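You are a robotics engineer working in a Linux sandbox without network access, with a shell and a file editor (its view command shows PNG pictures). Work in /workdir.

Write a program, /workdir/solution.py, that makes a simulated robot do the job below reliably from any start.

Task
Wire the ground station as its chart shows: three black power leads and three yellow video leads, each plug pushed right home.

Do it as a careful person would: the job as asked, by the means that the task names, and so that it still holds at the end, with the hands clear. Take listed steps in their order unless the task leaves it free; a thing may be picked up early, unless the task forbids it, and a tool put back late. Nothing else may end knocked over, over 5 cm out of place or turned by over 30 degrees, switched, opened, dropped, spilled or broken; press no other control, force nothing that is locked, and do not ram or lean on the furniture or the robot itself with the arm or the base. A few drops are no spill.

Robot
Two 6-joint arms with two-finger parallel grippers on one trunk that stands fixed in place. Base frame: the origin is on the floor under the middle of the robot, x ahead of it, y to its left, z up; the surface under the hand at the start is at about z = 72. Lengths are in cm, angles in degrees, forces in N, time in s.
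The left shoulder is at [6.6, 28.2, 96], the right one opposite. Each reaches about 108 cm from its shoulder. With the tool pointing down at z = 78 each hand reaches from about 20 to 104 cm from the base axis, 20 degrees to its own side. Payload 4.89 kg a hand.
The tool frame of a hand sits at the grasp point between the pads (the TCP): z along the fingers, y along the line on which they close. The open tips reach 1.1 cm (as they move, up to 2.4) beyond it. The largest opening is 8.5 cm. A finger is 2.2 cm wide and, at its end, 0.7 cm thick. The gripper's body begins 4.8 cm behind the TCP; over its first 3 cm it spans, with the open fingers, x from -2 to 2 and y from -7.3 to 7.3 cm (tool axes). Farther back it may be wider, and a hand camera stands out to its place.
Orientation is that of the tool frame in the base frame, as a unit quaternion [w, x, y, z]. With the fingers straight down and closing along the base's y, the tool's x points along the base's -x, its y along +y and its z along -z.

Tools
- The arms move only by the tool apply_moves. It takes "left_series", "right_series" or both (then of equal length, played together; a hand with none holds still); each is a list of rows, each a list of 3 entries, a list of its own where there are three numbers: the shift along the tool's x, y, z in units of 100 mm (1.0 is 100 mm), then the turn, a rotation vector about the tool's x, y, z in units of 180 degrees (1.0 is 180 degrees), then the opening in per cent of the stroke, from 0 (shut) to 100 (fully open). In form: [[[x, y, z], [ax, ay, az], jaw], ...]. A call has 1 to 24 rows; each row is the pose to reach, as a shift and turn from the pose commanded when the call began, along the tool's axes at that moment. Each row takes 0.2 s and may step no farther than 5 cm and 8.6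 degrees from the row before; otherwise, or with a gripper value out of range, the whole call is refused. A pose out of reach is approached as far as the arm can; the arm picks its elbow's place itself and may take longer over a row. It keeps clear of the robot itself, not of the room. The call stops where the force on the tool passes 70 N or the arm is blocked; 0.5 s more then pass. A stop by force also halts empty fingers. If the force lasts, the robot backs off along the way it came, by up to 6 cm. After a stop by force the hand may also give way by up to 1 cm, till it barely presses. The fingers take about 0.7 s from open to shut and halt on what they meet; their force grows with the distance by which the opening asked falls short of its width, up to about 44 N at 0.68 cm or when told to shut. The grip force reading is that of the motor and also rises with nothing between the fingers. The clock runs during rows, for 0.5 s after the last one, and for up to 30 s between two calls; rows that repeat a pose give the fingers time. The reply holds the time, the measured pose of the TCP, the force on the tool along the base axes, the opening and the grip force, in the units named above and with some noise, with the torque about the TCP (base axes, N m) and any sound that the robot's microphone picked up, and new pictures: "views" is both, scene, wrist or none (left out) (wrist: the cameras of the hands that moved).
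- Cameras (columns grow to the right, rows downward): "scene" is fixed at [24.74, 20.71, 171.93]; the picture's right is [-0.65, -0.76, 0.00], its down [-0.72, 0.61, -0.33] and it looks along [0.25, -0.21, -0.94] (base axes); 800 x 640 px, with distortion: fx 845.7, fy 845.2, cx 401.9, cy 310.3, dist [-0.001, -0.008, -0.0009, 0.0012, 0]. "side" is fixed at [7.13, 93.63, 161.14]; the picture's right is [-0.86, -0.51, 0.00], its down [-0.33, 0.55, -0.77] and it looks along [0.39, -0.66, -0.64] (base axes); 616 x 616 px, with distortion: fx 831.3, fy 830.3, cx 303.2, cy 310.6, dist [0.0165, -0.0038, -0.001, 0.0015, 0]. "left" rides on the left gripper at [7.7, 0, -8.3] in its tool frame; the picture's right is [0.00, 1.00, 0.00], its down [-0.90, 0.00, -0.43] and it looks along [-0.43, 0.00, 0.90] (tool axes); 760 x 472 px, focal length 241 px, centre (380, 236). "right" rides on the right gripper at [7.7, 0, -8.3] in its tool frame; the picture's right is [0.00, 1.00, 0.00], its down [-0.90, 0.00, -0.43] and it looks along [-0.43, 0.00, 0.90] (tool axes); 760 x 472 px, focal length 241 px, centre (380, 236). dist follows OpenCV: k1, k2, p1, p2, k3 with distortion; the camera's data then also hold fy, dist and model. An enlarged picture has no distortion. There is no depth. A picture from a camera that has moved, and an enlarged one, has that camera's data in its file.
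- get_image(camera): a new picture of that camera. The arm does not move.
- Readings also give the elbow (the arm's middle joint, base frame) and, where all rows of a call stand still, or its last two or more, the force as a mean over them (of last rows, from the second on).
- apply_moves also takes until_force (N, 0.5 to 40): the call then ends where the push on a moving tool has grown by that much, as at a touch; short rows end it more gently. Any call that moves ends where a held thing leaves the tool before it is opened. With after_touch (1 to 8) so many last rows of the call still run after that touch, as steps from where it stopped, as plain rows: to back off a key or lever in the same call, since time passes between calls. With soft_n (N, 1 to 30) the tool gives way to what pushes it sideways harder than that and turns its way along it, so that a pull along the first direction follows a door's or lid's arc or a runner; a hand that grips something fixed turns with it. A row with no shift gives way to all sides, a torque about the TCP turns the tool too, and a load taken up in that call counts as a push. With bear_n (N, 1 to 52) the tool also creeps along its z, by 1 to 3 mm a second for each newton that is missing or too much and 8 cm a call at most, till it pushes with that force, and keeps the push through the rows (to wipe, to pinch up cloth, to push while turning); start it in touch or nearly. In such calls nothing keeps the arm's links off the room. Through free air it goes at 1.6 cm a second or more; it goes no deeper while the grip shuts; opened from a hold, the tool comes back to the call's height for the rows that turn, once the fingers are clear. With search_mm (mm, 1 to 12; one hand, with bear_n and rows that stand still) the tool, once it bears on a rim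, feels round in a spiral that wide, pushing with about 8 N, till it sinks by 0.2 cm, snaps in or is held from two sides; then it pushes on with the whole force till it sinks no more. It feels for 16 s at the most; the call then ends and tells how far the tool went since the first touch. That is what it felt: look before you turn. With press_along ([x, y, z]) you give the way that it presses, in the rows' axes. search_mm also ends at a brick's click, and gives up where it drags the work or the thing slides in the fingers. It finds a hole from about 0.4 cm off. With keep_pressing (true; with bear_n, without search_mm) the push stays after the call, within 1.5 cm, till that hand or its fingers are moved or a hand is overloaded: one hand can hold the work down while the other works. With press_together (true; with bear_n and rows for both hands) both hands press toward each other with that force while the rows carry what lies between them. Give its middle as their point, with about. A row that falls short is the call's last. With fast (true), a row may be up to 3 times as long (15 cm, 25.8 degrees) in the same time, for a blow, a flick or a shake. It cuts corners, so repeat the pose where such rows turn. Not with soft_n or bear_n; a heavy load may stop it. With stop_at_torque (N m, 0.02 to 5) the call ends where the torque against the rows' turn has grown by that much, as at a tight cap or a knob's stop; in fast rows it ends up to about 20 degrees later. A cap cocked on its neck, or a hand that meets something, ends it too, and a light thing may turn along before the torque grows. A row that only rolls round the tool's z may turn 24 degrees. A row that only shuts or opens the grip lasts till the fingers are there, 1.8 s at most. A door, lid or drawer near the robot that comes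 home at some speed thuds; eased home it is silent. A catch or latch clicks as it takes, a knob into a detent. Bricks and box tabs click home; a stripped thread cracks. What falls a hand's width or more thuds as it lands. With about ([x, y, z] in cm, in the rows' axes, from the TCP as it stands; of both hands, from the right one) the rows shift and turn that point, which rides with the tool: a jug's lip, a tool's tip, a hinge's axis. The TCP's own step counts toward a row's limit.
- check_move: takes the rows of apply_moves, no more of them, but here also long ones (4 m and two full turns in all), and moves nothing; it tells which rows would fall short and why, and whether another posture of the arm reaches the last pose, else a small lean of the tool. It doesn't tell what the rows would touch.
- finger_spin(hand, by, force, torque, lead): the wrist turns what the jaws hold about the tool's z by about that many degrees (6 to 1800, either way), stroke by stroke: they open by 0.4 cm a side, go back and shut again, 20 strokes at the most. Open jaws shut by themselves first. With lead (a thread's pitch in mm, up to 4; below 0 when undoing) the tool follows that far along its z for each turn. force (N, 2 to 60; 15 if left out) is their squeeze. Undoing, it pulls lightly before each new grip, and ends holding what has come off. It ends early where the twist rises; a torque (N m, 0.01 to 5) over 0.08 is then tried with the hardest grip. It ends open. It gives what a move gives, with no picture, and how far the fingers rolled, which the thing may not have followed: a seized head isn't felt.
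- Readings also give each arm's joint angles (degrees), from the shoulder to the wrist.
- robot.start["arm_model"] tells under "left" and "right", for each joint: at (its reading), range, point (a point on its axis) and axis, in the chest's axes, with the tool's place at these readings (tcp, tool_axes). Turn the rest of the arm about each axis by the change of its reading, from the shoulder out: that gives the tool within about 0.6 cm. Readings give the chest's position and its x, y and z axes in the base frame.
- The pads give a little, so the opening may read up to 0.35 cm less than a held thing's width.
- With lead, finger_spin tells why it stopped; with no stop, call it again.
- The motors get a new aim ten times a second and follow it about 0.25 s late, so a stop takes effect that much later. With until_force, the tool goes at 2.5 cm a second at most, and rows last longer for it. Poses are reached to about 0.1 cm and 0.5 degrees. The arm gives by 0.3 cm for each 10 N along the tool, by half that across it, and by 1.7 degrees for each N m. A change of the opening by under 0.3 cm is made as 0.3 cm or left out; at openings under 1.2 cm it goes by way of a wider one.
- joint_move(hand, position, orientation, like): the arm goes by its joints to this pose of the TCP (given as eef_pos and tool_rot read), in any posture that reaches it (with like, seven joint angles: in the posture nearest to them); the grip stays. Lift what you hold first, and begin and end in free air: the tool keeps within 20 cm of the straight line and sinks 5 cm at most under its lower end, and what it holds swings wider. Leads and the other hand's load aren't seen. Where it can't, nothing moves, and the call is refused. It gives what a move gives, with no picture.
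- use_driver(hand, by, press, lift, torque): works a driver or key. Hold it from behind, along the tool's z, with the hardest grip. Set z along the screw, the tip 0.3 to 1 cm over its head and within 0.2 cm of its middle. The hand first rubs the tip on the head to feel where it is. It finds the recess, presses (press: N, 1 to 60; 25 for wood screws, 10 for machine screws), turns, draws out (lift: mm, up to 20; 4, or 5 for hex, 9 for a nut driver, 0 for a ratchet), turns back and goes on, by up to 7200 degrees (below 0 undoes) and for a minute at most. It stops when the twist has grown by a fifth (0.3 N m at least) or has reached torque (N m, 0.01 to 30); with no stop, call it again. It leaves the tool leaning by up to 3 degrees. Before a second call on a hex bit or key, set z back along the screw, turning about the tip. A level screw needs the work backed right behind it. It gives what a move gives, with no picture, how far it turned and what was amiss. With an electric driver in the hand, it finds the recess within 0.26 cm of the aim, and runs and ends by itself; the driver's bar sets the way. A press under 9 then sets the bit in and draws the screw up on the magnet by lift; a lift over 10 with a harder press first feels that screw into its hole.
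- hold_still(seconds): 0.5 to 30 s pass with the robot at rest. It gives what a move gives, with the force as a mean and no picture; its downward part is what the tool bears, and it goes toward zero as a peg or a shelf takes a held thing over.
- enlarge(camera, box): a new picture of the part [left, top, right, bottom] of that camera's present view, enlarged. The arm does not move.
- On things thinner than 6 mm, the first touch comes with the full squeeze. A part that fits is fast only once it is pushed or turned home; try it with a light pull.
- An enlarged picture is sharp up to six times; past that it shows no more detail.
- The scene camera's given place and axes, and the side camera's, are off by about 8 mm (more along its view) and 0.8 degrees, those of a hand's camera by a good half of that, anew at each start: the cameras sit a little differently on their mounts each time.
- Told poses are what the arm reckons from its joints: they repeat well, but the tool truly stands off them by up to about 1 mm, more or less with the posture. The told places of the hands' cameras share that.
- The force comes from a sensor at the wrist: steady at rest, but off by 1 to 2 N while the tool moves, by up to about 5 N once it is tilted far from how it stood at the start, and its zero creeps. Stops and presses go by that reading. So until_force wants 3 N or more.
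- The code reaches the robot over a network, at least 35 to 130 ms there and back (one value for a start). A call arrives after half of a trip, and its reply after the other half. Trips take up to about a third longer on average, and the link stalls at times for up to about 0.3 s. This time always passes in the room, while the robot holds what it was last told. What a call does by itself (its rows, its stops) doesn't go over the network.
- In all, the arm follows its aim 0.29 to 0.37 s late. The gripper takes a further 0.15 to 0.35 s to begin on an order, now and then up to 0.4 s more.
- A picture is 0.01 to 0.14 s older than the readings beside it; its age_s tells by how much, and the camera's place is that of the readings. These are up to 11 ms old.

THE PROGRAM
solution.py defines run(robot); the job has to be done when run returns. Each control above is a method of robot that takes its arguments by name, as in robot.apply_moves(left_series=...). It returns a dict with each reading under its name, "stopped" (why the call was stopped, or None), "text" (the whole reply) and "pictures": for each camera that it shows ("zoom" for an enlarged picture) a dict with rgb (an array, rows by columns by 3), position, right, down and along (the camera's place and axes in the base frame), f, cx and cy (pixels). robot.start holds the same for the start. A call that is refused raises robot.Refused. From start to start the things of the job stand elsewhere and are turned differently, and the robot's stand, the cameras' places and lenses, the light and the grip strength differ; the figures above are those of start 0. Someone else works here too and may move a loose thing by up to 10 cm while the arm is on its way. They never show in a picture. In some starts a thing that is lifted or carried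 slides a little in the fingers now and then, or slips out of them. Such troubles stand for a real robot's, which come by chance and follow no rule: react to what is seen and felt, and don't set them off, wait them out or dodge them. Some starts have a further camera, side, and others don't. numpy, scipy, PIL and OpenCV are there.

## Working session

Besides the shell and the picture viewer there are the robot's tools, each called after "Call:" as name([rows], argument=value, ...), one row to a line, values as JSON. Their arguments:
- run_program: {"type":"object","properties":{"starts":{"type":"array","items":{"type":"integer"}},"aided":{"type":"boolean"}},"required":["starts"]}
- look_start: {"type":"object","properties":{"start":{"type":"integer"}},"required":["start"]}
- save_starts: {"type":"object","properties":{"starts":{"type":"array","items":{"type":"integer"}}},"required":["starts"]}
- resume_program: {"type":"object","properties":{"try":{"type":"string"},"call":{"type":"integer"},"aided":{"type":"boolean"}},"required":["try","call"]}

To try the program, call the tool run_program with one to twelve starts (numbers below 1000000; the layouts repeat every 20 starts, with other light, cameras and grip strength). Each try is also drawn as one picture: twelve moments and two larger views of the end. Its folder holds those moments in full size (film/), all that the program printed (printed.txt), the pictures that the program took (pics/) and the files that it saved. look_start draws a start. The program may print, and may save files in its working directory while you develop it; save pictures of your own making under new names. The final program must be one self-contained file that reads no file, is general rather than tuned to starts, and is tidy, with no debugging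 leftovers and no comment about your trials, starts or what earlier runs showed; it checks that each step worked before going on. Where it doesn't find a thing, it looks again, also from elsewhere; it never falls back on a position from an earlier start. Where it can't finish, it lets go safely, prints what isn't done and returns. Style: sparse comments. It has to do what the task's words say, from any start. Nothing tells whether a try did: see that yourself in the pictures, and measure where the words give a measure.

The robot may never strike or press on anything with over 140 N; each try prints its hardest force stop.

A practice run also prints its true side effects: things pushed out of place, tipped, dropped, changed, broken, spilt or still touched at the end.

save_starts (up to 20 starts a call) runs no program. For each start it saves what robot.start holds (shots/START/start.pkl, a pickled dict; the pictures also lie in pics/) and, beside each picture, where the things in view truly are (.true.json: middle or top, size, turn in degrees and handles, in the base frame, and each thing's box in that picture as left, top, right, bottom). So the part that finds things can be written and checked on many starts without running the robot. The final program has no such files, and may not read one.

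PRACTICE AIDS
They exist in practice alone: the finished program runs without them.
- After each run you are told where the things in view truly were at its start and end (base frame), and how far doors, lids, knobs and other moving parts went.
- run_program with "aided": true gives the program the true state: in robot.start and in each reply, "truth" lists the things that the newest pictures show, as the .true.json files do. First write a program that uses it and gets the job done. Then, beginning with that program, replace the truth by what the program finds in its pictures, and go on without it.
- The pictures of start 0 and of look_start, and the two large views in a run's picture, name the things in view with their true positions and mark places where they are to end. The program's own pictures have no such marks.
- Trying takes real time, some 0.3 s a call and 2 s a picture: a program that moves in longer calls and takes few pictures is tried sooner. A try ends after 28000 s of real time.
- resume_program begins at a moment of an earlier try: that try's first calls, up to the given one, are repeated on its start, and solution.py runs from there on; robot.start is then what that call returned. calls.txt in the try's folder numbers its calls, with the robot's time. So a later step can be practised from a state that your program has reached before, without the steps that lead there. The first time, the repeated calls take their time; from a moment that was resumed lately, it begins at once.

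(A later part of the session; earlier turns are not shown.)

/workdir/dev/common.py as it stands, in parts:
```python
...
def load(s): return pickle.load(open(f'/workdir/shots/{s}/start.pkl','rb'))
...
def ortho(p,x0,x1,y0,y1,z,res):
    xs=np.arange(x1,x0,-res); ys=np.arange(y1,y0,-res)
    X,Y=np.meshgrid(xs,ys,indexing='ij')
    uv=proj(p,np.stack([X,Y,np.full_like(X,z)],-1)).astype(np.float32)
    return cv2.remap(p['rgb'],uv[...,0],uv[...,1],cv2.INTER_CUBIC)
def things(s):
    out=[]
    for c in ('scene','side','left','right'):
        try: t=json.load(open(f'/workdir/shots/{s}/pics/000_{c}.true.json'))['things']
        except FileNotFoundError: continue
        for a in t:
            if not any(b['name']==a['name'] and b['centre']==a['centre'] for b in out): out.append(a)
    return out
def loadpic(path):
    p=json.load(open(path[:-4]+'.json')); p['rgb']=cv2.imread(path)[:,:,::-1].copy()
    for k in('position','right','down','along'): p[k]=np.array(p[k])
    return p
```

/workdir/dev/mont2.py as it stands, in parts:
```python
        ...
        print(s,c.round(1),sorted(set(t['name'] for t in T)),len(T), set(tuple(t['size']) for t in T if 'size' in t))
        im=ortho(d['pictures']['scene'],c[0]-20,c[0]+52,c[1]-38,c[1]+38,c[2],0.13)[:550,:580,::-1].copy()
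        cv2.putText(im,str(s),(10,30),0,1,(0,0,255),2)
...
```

View /workdir/dev/m0.png

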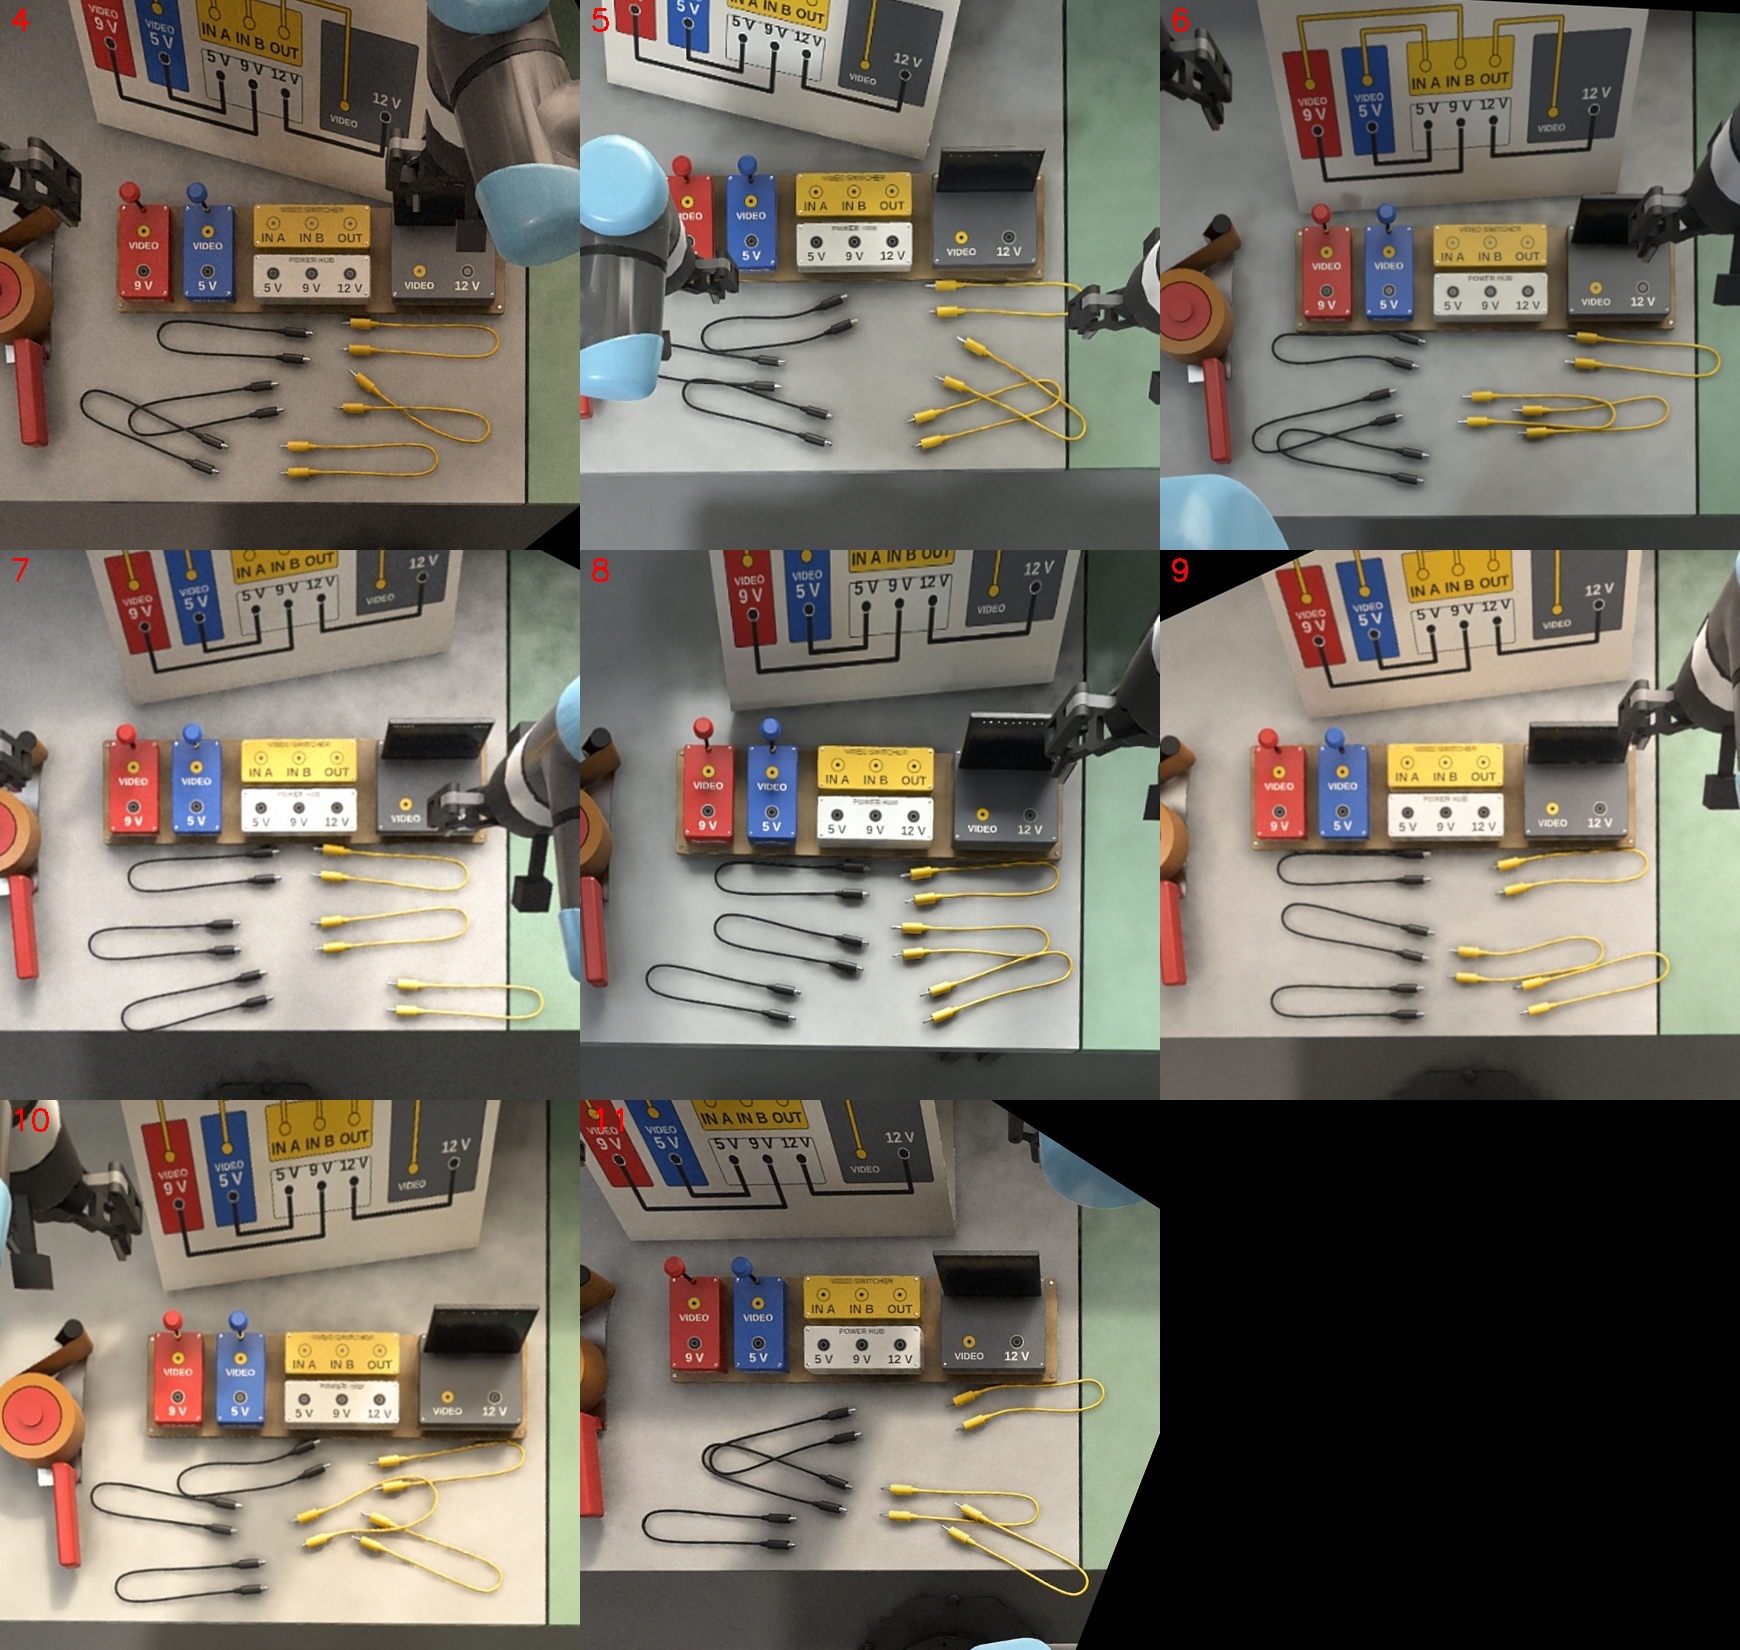

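View /workdir/dev/m1.png

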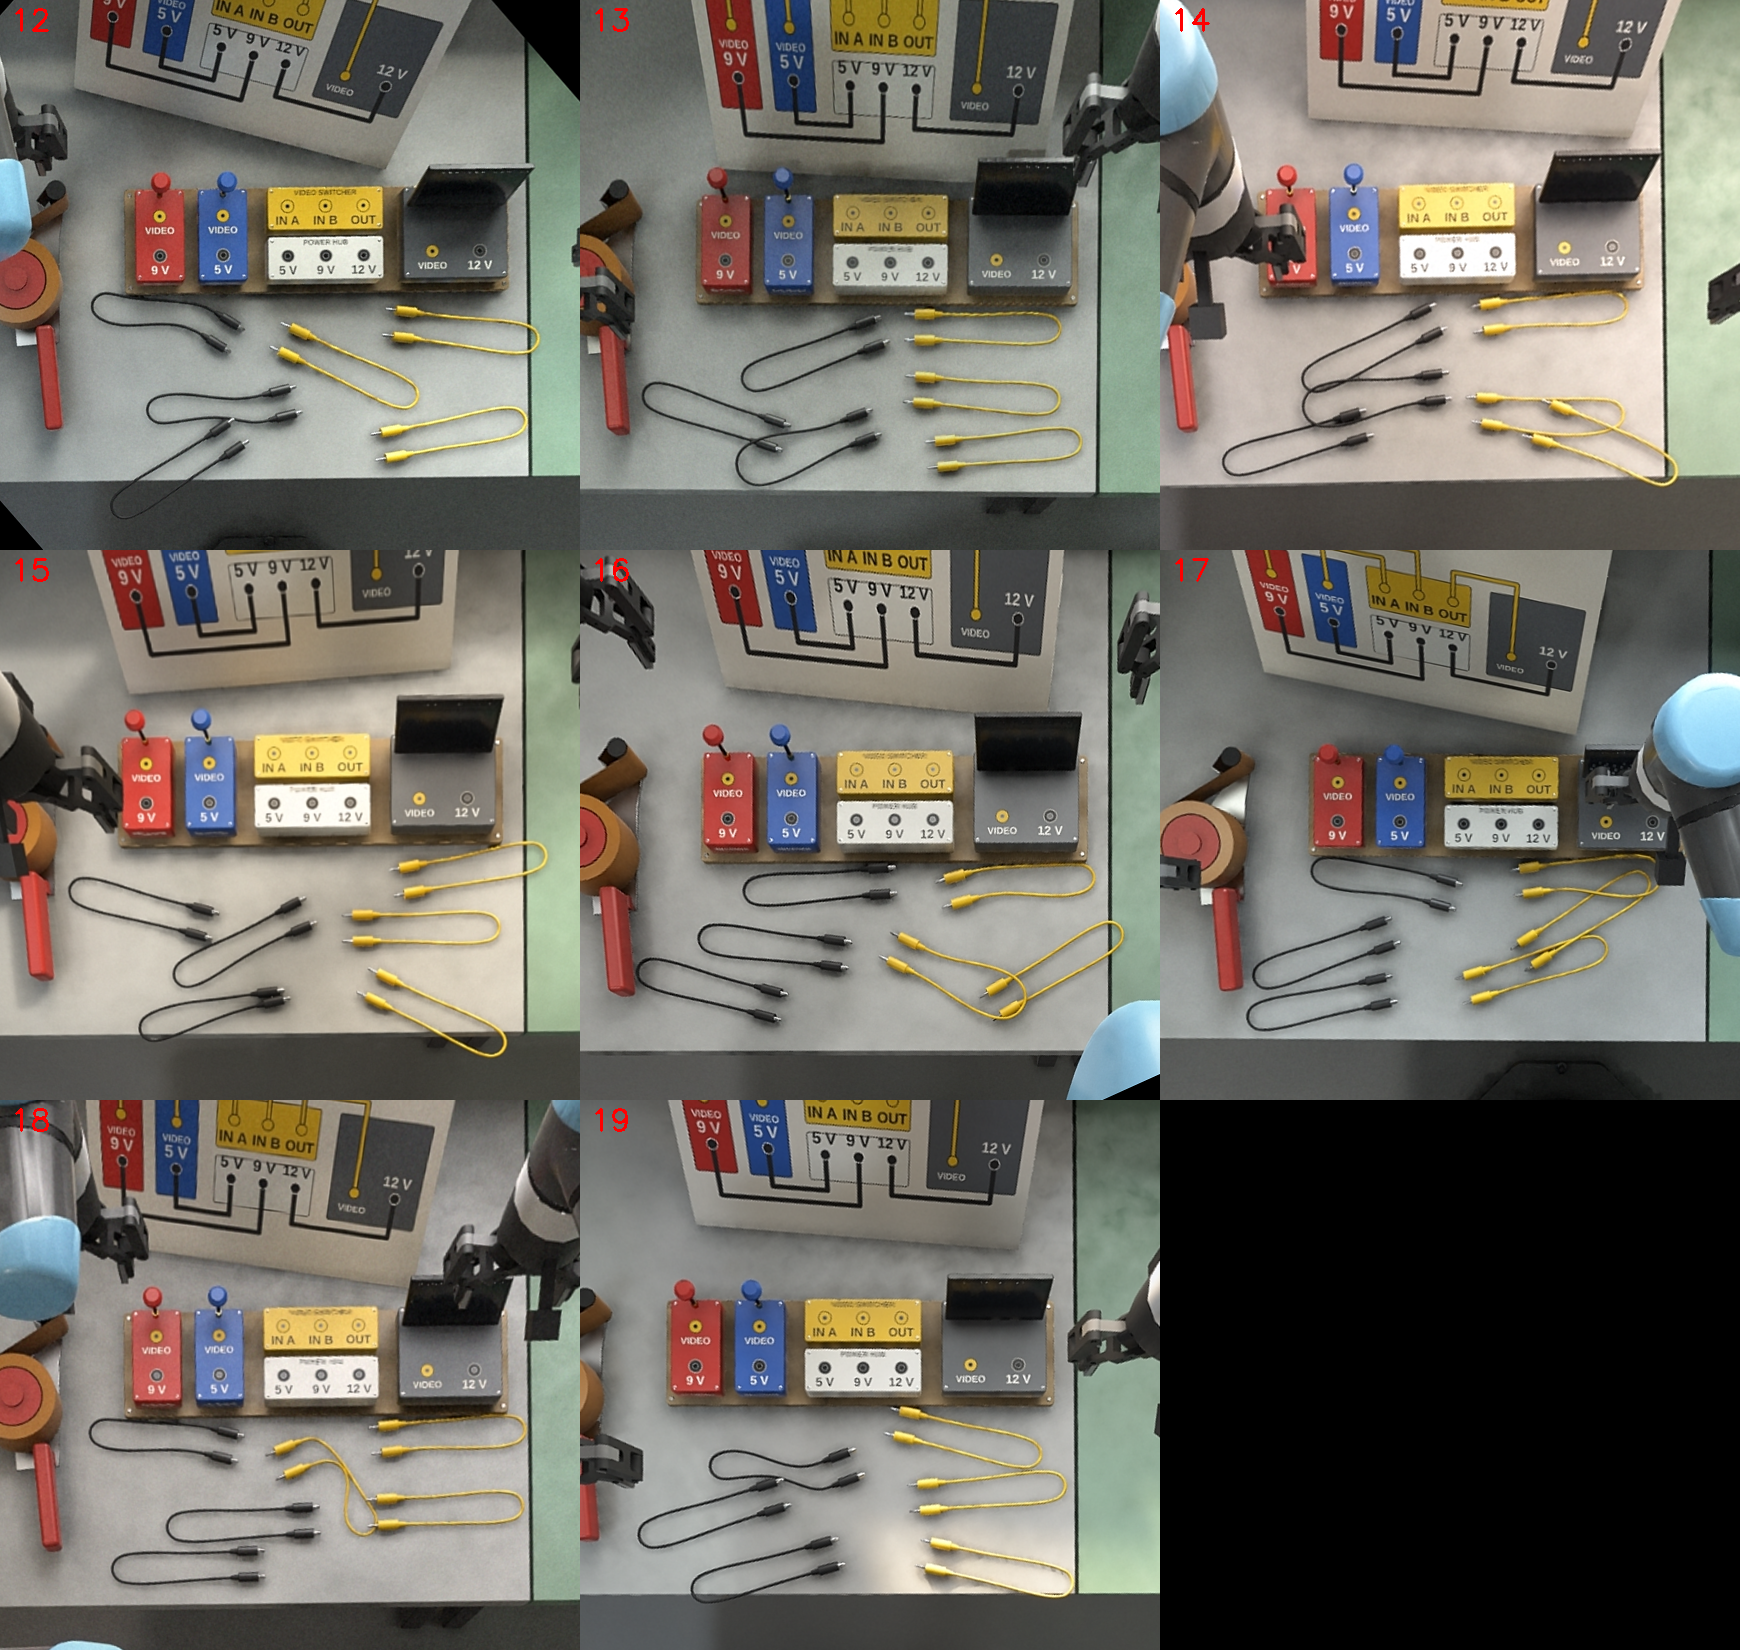

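```bash
cd /workdir; cat > dev/mont3.py <<'E'
import sys; sys.path.insert(0,'dev')
from common import *
ims=[]
for s in range(20):
    d=load(s); T=things(s)
    c=np.mean([t['centre'] for t in T],0)
    row=[]
    for cam in ('scene','right'):
        im=ortho(d['pictures'][cam],c[0]+25,c[0]+(80 if cam=='scene' else 110),c[1]-(40 if cam=='scene' else 60),c[1]+(40 if cam=='scene' else 60),c[2],0.2)[:,:,::-1].copy()
        row.append(cv2.resize(im,(340,240),interpolation=cv2.INTER_AREA))
    im=row[0]
    cv2.putText(im,str(s),(10,30),0,1,(0,0,255),2)
    ims.append(im)
cv2.imwrite(f'dev/m0.png',np.vstack([np.hstack(ims[i:i+5]) for i in (0,5,10,15)]))
E
python3 dev/mont3.py
```

```text
(no output)
```

View /workdir/dev/m0.png

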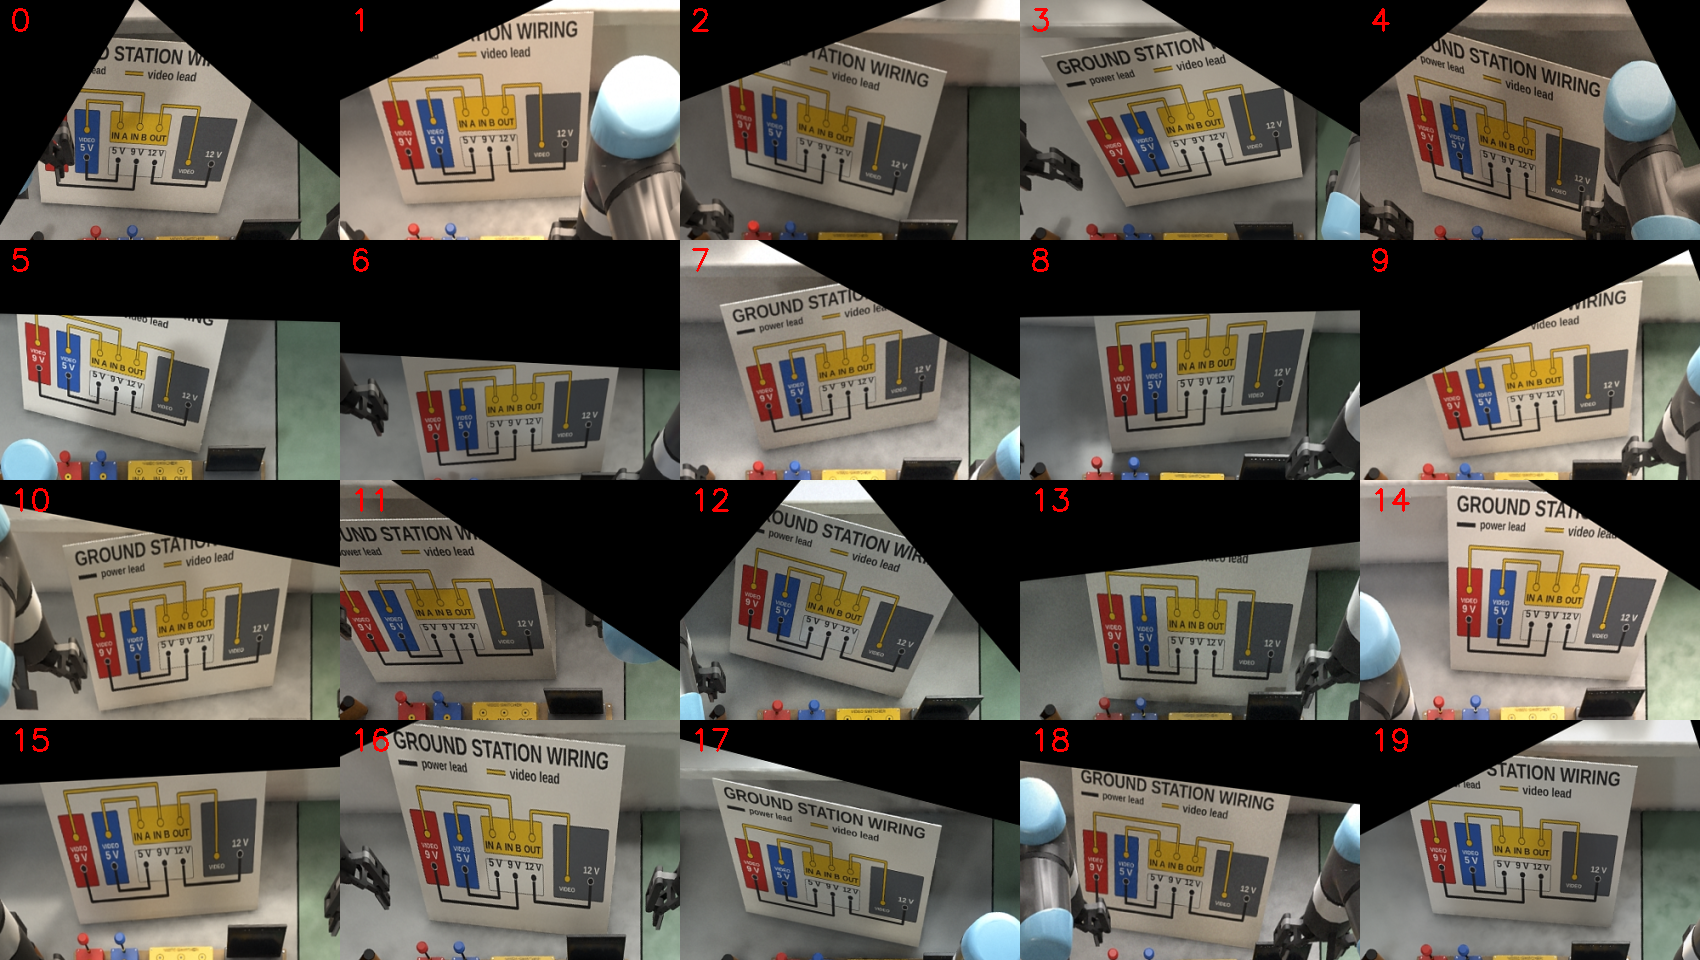

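```bash
cd /workdir; cat > dev/lib0.py <<'E'
import numpy as np, cv2, pickle, time
from scipy.spatial.transform import Rotation as Rot
def quat2R(q): return Rot.from_quat([q[1],q[2],q[3],q[0]]).as_matrix()
def R2quat(R):
    x,y,z,w=Rot.from_matrix(R).as_quat(); return [float(w),float(x),float(y),float(z)]
def rz(a): return Rot.from_euler('z',a,degrees=True).as_matrix()
def ry(a): return Rot.from_euler('y',a,degrees=True).as_matrix()
def rx(a): return Rot.from_euler('x',a,degrees=True).as_matrix()
DOWN=np.diag([-1.,1.,-1.])
class Bot:
    def __init__(s,robot):
        s.r=robot; s.last=robot.start; s.jaw={h:min(100.,s.last[h+'_gripper_width']/8.5*100) for h in('left','right')}
        s.log=[]
    def pose(s,h): return np.array(s.last[h+'_eef_pos'],float),quat2R(s.last[h+'_tool_rot'])
    def path(s,h,poses,jaw=None,step=4.5,turn=8.0,**kw):
        p,R=s.pose(h); pts=[]
        if jaw is not None: s.jaw[h]=jaw
        for p1,R1 in poses:
            p1=np.array(p1,float); rv=Rot.from_matrix(R.T@R1).as_rotvec()
            n=max(1,int(np.ceil(max(np.linalg.norm(p1-p)/step,np.degrees(np.linalg.norm(rv))/turn))))
            for i in range(1,n+1): pts.append((p+(p1-p)*i/n,R@Rot.from_rotvec(rv*i/n).as_matrix()))
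            p,R=p1,R1
        views=kw.pop('views',None)
        p0,R0=s.pose(h)
        while pts:
            ch,pts=pts[:20],pts[20:]
            rows=[[list(map(float,R0.T@(a-p0)/10)),list(map(float,Rot.from_matrix(R0.T@b).as_rotvec()/np.pi)),float(s.jaw[h])] for a,b in ch]
            k=dict(kw)
            if views and not pts: k['views']=views
            s.last=s.r.apply_moves(**{h+'_series':rows},**k)
            if s.last['stopped']: print('STOP',s.last['stopped']); break
            p0,R0=ch[-1]
        return s.last
    def go(s,h,p,R,**kw): return s.path(h,[(p,R)],**kw)
    def pic(s,c):
        r=s.r.get_image(camera=c); return r['pictures'][c]
    def zoom(s,c,box):
        return s.r.enlarge(camera=c,box=[int(b) for b in box])['pictures']['zoom']
def proj(p,P):
    P=np.asarray(P,float); d=P-np.asarray(p['position'])
    z=d@np.asarray(p['along']); x=(d@np.asarray(p['right']))/z; y=(d@np.asarray(p['down']))/z
    return np.stack([x*p['f']+p['cx'],y*p.get('fy',p['f'])+p['cy']],-1)
E
cat dev/lib0.py > solution.py; cat >> solution.py <<'E'
def run(robot):
    b=Bot(robot)
    print(robot.start.keys())
    t=time.time()
    r=b.go('right',[55,-18,95],DOWN,views='wrist'); print(r['text']); print(r.keys()); print(time.time()-t)
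    r=b.go('right',[62,-14,92],DOWN@ry(-10),views='wrist')
    r=b.go('right',[62,-2,92],DOWN@ry(-10),views='wrist')
    z=b.zoom('right',[200,40,560,280]); print({k:(v if k!='rgb' else v.shape) for k,v in z.items()})
    r=b.go('right',[50,-2,84],DOWN@ry(-25),views='wrist')
    r=b.go('right',[50,-14,84],DOWN@ry(-25),views='wrist')
    r=b.go('right',[45,-25,95],DOWN)
    r=b.go('left',[62,20,92],DOWN@ry(-10),views='wrist')
    r=b.go('left',[62,8,92],DOWN@ry(-10),views='wrist')
    r=b.go('left',[50,15,84],DOWN@ry(-25),views='wrist')
    z=b.zoom('left',[200,40,560,280])
    r=b.go('left',[45,0,100],rx(-70)@DOWN,views='wrist')
    print(r['text'])
    z=b.zoom('scene',[300,300,450,440]); print({k:(v if k!='rgb' else v.shape) for k,v in z.items()})
    print(time.time()-t)
E
```

```text
(no output)
```

Call:
run_program(starts=[0], aided=true)

```text
start 0: the program ran to its end; ended at 17 s after 13 calls; force stops 0; side effects: none; picture: runs/002_start0/film.png
truly, at the start (base frame, cm): power lead middle [39.0, 26.1, 72.3]; power plug middle [36.0, 16.2, 72.6], turned -159.0 degrees; power plug middle [39.1, 15.6, 72.6], turned -118.0 degrees; power lead middle [43.0, 12.2, 72.3]; power plug middle [43.3, 1.8, 72.6], turned -128.0 degrees; power plug middle [46.7, 2.5, 72.6], turned -30.0 degrees; power lead middle [54.3, 15.9, 72.2]; power plug middle [51.5, 6.2, 72.6], turned -103.0 degrees; power plug middle [54.8, 5.3, 72.6], turned -38.0 degrees; video lead middle [37.5, -11.2, 72.3]; video plug middle [35.3, -0.8, 72.6], turned -31.0 degrees; video plug middle [38.7, -0.6, 72.6], turned -143.0 degrees; video lead middle [43.7, -15.7, 72.3]; video plug middle [43.4, -5.1, 72.6], turned -42.0 degrees; video plug middle [46.8, -5.5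, 72.6], turned -154.0 degrees; video lead middle [53.3, -12.7, 72.2]
truly, at the end (base frame, cm): power lead middle [39.0, 26.1, 72.3]; power plug middle [36.0, 16.2, 72.6], turned -159.0 degrees; power plug middle [39.1, 15.6, 72.6], turned -118.0 degrees; power lead middle [43.0, 12.2, 72.3]; power plug middle [43.3, 1.8, 72.6], turned -128.0 degrees; power plug middle [46.7, 2.5, 72.6], turned -30.0 degrees; power lead middle [54.3, 15.9, 72.2]; power plug middle [51.5, 6.2, 72.6], turned -103.0 degrees; power plug middle [54.8, 5.3, 72.6], turned -38.0 degrees; video lead middle [37.5, -11.2, 72.3]; video plug middle [35.3, -0.8, 72.6], turned -31.0 degrees; video plug middle [38.7, -0.6, 72.6], turned -143.0 degrees; video lead middle [43.7, -15.7, 72.3]; video plug middle [43.4, -5.1, 72.6], turned -42.0 degrees; video plug middle [46.8, -5.5, 72.6], turned -154.0 degrees; video lead middle [53.3, -12.7, 72.2]
ctures', 'arm_model'])
t: 1.7
left_eef_pos: [65.53, 31.12, 105.79]
left_tool_rot: [0.001, -0.001, 1.0, 0.0]
left_force: [-0.4, -0.3, 0.4]
left_moment: [0.03, -0.06, 0.01]
left_gripper_width: 8.51
left_gripper_force: 0.0
left_joint angles: [-2.4, 14.2, 0.0, 86.4, 100.7, 90.0, -2.4]
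left_elbow: [16.38, 41.7, 137.21]
right_eef_pos: [55.02, -18.05, 94.99]
right_tool_rot: [0.0, 0.0, 1.0, 0.0]
right_force: [-0.2, -0.3, -0.1]
right_moment: [0.03, -0.02, 0.02]
right_gripper_width: 8.51
right_gripper_force: 0.0
right_joint angles: [11.8, 11.3, 0.0, 106.9, 118.1, 90.0, 11.8]
right_elbow: [14.01, -39.62, 137.7]
right joints allow a turn about the tool's z of: [160.0, -180.0]
chest position: [-0.0, -0.01, 95.99]
chest axes: [[1.0, 0.0, 0.0], [0.0, 1.0, 0.0], [0.0, 0.0, 1.0]]
dict_keys(['stopped', 'text', 't', 'left_eef_pos', 'left_tool_rot', 'left_force', 'left_moment', 'left_gripper_width', 'left_gripper_force', 'left_joint angles', 'left_elbow', 'right_eef_pos', 'right_tool_rot', 'right_force', 'right_moment', 'right_gripper_width', 'right_gripper_force', 'right_joint angles', 'right_elbow', "right joints allow a turn about the tool's z of", 'chest position', 'chest axes', 'truth', 'pictures'])
1.2498555183410645
{'position': array([52.92, -1.85, 98.89]), 'right': array([-6.0e-04,  1.0e+00, -2.2e-03]), 'down': array([0.8141, 0.0018, 0.5808]), 'along': array([ 0.5808, -0.0015, -0.8141]), 'f': 474.7, 'cx': 380.0, 'cy': 385.5, 'age_s': 0.036, 'rgb': (472, 760, 3)}
t: 16.8
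left_eef_pos: [45.04, 0.04, 99.94]
left_tool_rot: [0.001, 0.0, 0.821, -0.571]
left_force: [-0.3, 0.8, -3.1]
left_moment: [-0.64, 0.02, 0.07]
left_gripper_width: 8.51
left_gripper_force: 0.1
left_joint angles: [8.4, 14.0, 0.0, 132.2, 167.9, 22.0, 23.1]
left_elbow: [16.1, 39.79, 137.21]
right_eef_pos: [45.02, -24.99, 94.99]
right_tool_rot: [0.001, -0.002, 1.0, -0.003]
right_force: [0.3, -0.7, -0.3]
right_moment: [0.11, 0.05, 0.0]
right_gripper_width: 8.51
right_gripper_force: 0.2
right_joint angles: [5.4, -5.1, 0.0, 124.3, 119.3, 90.3, 5.2]
right_elbow: [2.19, -41.7, 138.3]
left joints allow a turn about the tool's z of: [200.0, -150.0]
chest position: [-0.0, -0.01, 95.99]
chest axes: [[1.0, 0.0, 0.0], [0.0, 1.0, 0.0], [0.0, 0.0, 1.0]]
{'position': array([ 24.74,  20.71, 171.93]), 'right': array([-0.6496, -0.7603,  0.    ]), 'down': array([-0.7175,  0.6129, -0.331 ]), 'along': array([ 0.2517, -0.215 , -0.9436]), 'f': 3859.4, 'cx': 522.8, 'cy': 47.1, 'age_s': 0.05, 'rgb': (640, 800, 3)}
14.9225172996521
```

```bash
cd /workdir; ls runs/002_start0 runs/002_start0/pics; cat runs/002_start0/calls.txt; python3 -c "
import cv2,glob,numpy as np
fs=sorted(glob.glob('runs/002_start0/pics/*.png')); fs=[f for f in fs if '/000_' not in f]
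ims=[]
for f in fs:
    im=cv2.imread(f); c=np.zeros((472,760,3),np.uint8); 
    if im.shape[0]>472: im=cv2.resize(im,(590,472))
    c[:im.shape[0],:im.shape[1]]=im; cv2.putText(c,f[-14:],(10,460),0,0.7,(0,0,255),2); ims.append(c)
print(len(ims))
cv2.imwrite('dev/m0.png',np.vstack([np.hstack(ims[i:i+2]) for i in (2,4,8,10)]))
"
```

```text
runs/002_start0:
calls.txt
film
film.png
pics
printed.txt
solution.py

runs/002_start0/pics:
000_left.json
000_left.png
000_right.json
000_right.png
000_scene.json
000_scene.png
000_side.json
000_side.png
001_right.json
001_right.png
002_right.json
002_right.png
003_right.json
003_right.png
004_zoom.json
004_zoom.png
005_right.json
005_right.png
007_right.json
007_right.png
009_left.json
009_left.png
010_left.json
010_left.png
012_left.json
012_left.png
013_zoom.json
013_zoom.png
014_left.json
014_left.png
015_zoom.json
015_zoom.png
1 1.7 s apply_moves
2 2.9 s apply_moves
3 4.3 s apply_moves
4 4.4 s enlarge
5 6.0 s apply_moves
6 7.4 s apply_moves
7 9.1 s apply_moves
8 10.8 s apply_moves
9 12.2 s apply_moves
10 13.9 s apply_moves
11 14.0 s enlarge
12 16.8 s apply_moves
13 17.0 s enlarge
12
```

View /workdir/dev/m0.png

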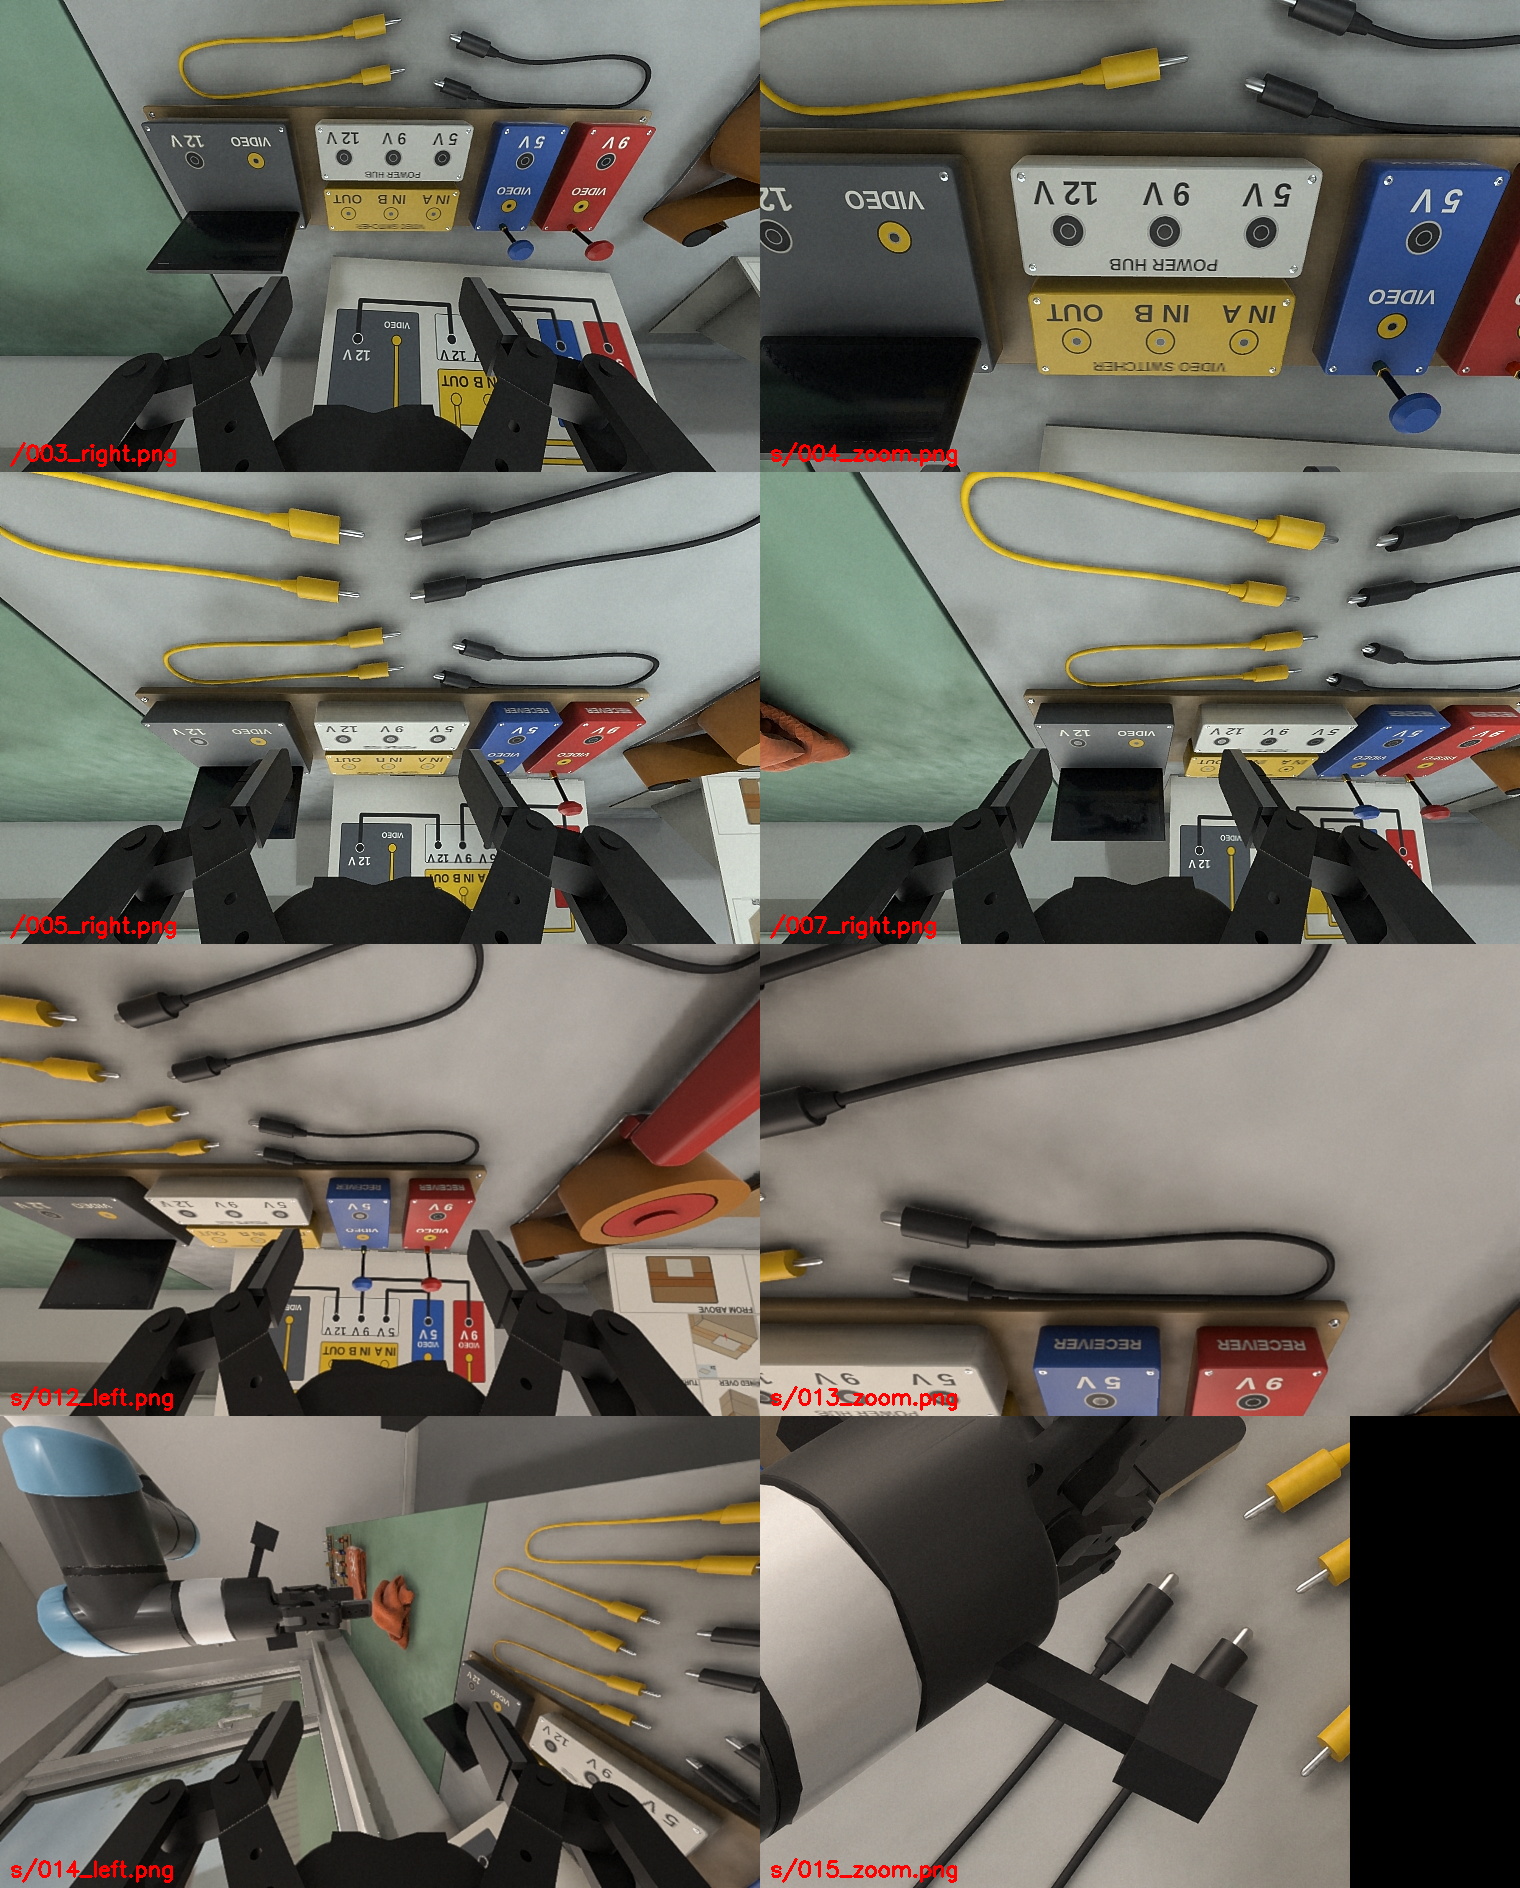

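```bash
cd /workdir; cat > dev/tri.py <<'E'
import sys; sys.path.insert(0,'dev')
from common import *
D='runs/002_start0/pics/'
def ray(p,u,v):
    d=p['along']+p['right']*(u-p['cx'])/p['f']+p['down']*(v-p['cy'])/p['f']; return d/np.linalg.norm(d)
def tri(obs):
    A=np.zeros((3,3)); b=np.zeros(3)
    for p,u,v in obs:
        d=ray(p,u,v); M=np.eye(3)-np.outer(d,d); A+=M; b+=M@p['position']
    return np.linalg.solve(A,b)
p2,p3,p5,p7,p9,p10,p12=[loadpic(D+n+'.png') for n in('002_right','003_right','005_right','007_right','009_left','010_left','012_left')]
for n,o in dict(m12=[(p3,194,160),(p5,198,270),(p7,318,271)],mv=[(p3,256,160),(p5,259,270),(p7,376,271)],h12=[(p3,344,157),(p5,344,267),(p7,463,269)],h9=[(p3,393,157),(p5,391,267),(p7,509,269)],h5=[(p3,442,157),(p5,438,267),(p7,556,269)],b5=[(p3,526,161),(p5,517,268),(p7,630,270)],r9=[(p3,606,161),(p5,593,268),(p7,705,270)],ant=[(p3,599,250),(p5,570,335),(p7,675,340)],scr=[(p3,147,269),(p7,292,367)],scr2=[(p3,282,273),(p7,405,368)]).items():
    print(n,tri(o).round(2))
ims=[]
for p in (p2,p3,p9,p10):
    ims.append(ortho(p,54,74,-27,27,75.3,0.05)[:,:,::-1])
cv2.imwrite('dev/m0.png',np.vstack(ims))
E
python3 dev/tri.py
```

```text
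m12 [ 60.59 -20.14  75.42]
mv [ 60.68 -14.15  75.35]
h12 [60.33 -5.44 75.32]
h9 [60.37 -0.71 75.29]
h5 [60.37  4.05 75.3 ]
b5 [60.92 12.37 75.08]
r9 [60.91 20.22 75.11]
ant [68.36 20.19 79.74]
scr [ 68.26 -23.27  82.66]
scr2 [ 68.85 -11.1   82.59]
```

View /workdir/dev/m0.png

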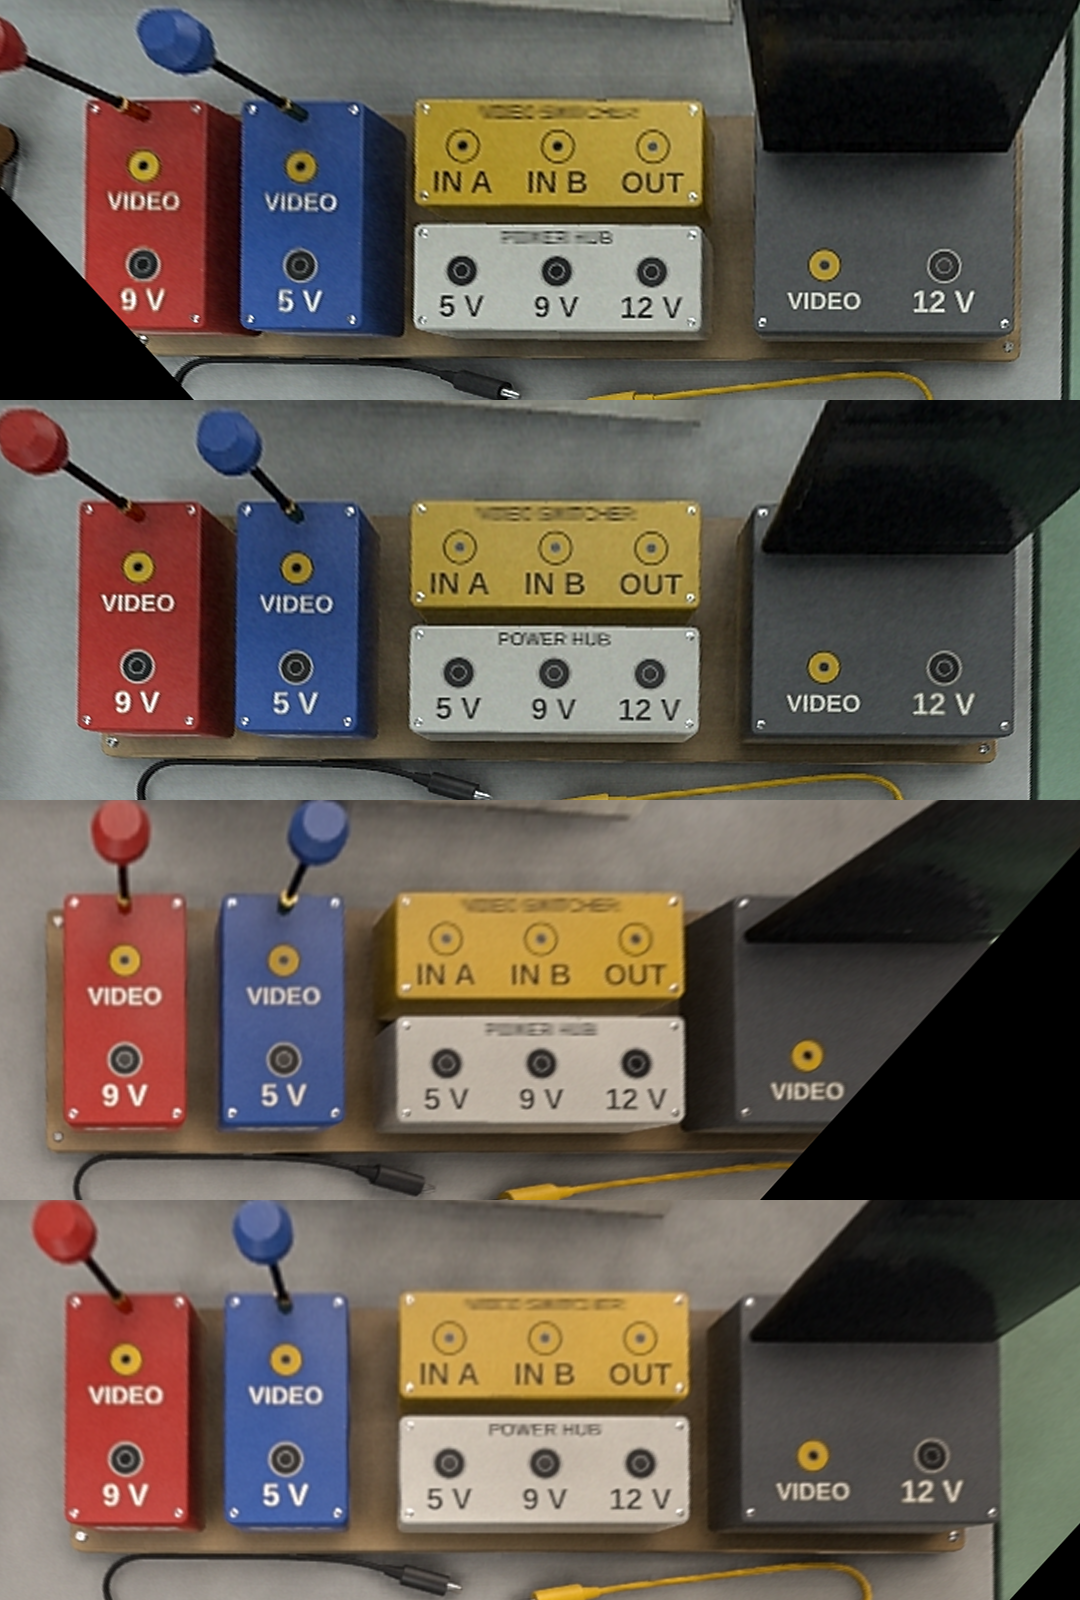

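```bash
cd /workdir; cat >> dev/lib0.py <<'E'
def toolR(axis,up,alpha):
    a=np.array(axis,float); a/=np.linalg.norm(a); u=np.array(up,float); u-=a*(a@u); u/=np.linalg.norm(u)
    c,s=np.cos(np.radians(alpha)),np.sin(np.radians(alpha))
    z=a*c-u*s; x=a*s+u*c
    return np.stack([x,np.cross(z,x),z],1)
def show(r,h,tag=''):
    print(tag,r['t'],r[h+'_eef_pos'],r[h+'_force'],r[h+'_moment'],r[h+'_gripper_width'],r[h+'_gripper_force'],r[h+'_joint angles'],r['stopped'],[l for l in r['text'].split('\n') if not l.startswith(('left','right','chest','t:'))])
def truth(r,near=None):
    for t in r.get('truth',[]) if isinstance(r.get('truth'),list) else r.get('truth',{}).get('things',[]):
        if near is None or np.linalg.norm(np.array(t['centre'])-near)<6: print('   ',{k:v for k,v in t.items() if k not in('box','size')})
E
cat dev/lib0.py > solution.py; cat >> solution.py <<'E'
def run(robot):
    b=Bot(robot); h='right'
    t=time.time()
    c=np.array([43.4,-5.1,72.6]); e=np.array([43.1,-7.4,72.6]); a=(c-e)/np.linalg.norm(c-e)
    al=40
    R=toolR(a,[0,0,1],al)
    sh=c+a*1.2
    corner=sh-a*1.7; corner[2]=72.12
    p=corner-R@np.array([-1.1,0,2.4])
    r=b.go(h,p+[0,0,10],R,jaw=32,views='both'); show(r,h)
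    r=b.go(h,p+[0,0,1.5],R,views='wrist'); show(r,h)
    r=b.go(h,p+[0,0,-1],R,until_force=3,step=0.3); show(r,h,'touch'); print(p)
    q=b.pose(h)[0]
    r=b.go(h,q+[0,0,0.15],R); show(r,h)
    r=b.go(h,b.pose(h)[0],R,jaw=0,views='wrist'); show(r,h,'grip')
    b.zoom(h,[280,160,480,320])
    r=b.go(h,p+[0,0,12],R,views='both',step=2); show(r,h,'lift'); truth(r,p+[0,0,12])
    b.zoom(h,[280,160,480,320])
    R2=toolR([0,0,-1],[1,0,0],al)
    R2=toolR([0,0,-1],[0,1,0],al)
    r=b.go(h,[45,-5,95],R2,views='both',step=2); show(r,h,'turned'); truth(r,np.array([45,-5,95]))
    b.zoom(h,[280,160,480,320])
    r=b.go(h,[45,-5,115],R2,views='both',step=2); show(r,h,'high'); truth(r)
    print(time.time()-t)
E
```

```text
(no output)
```

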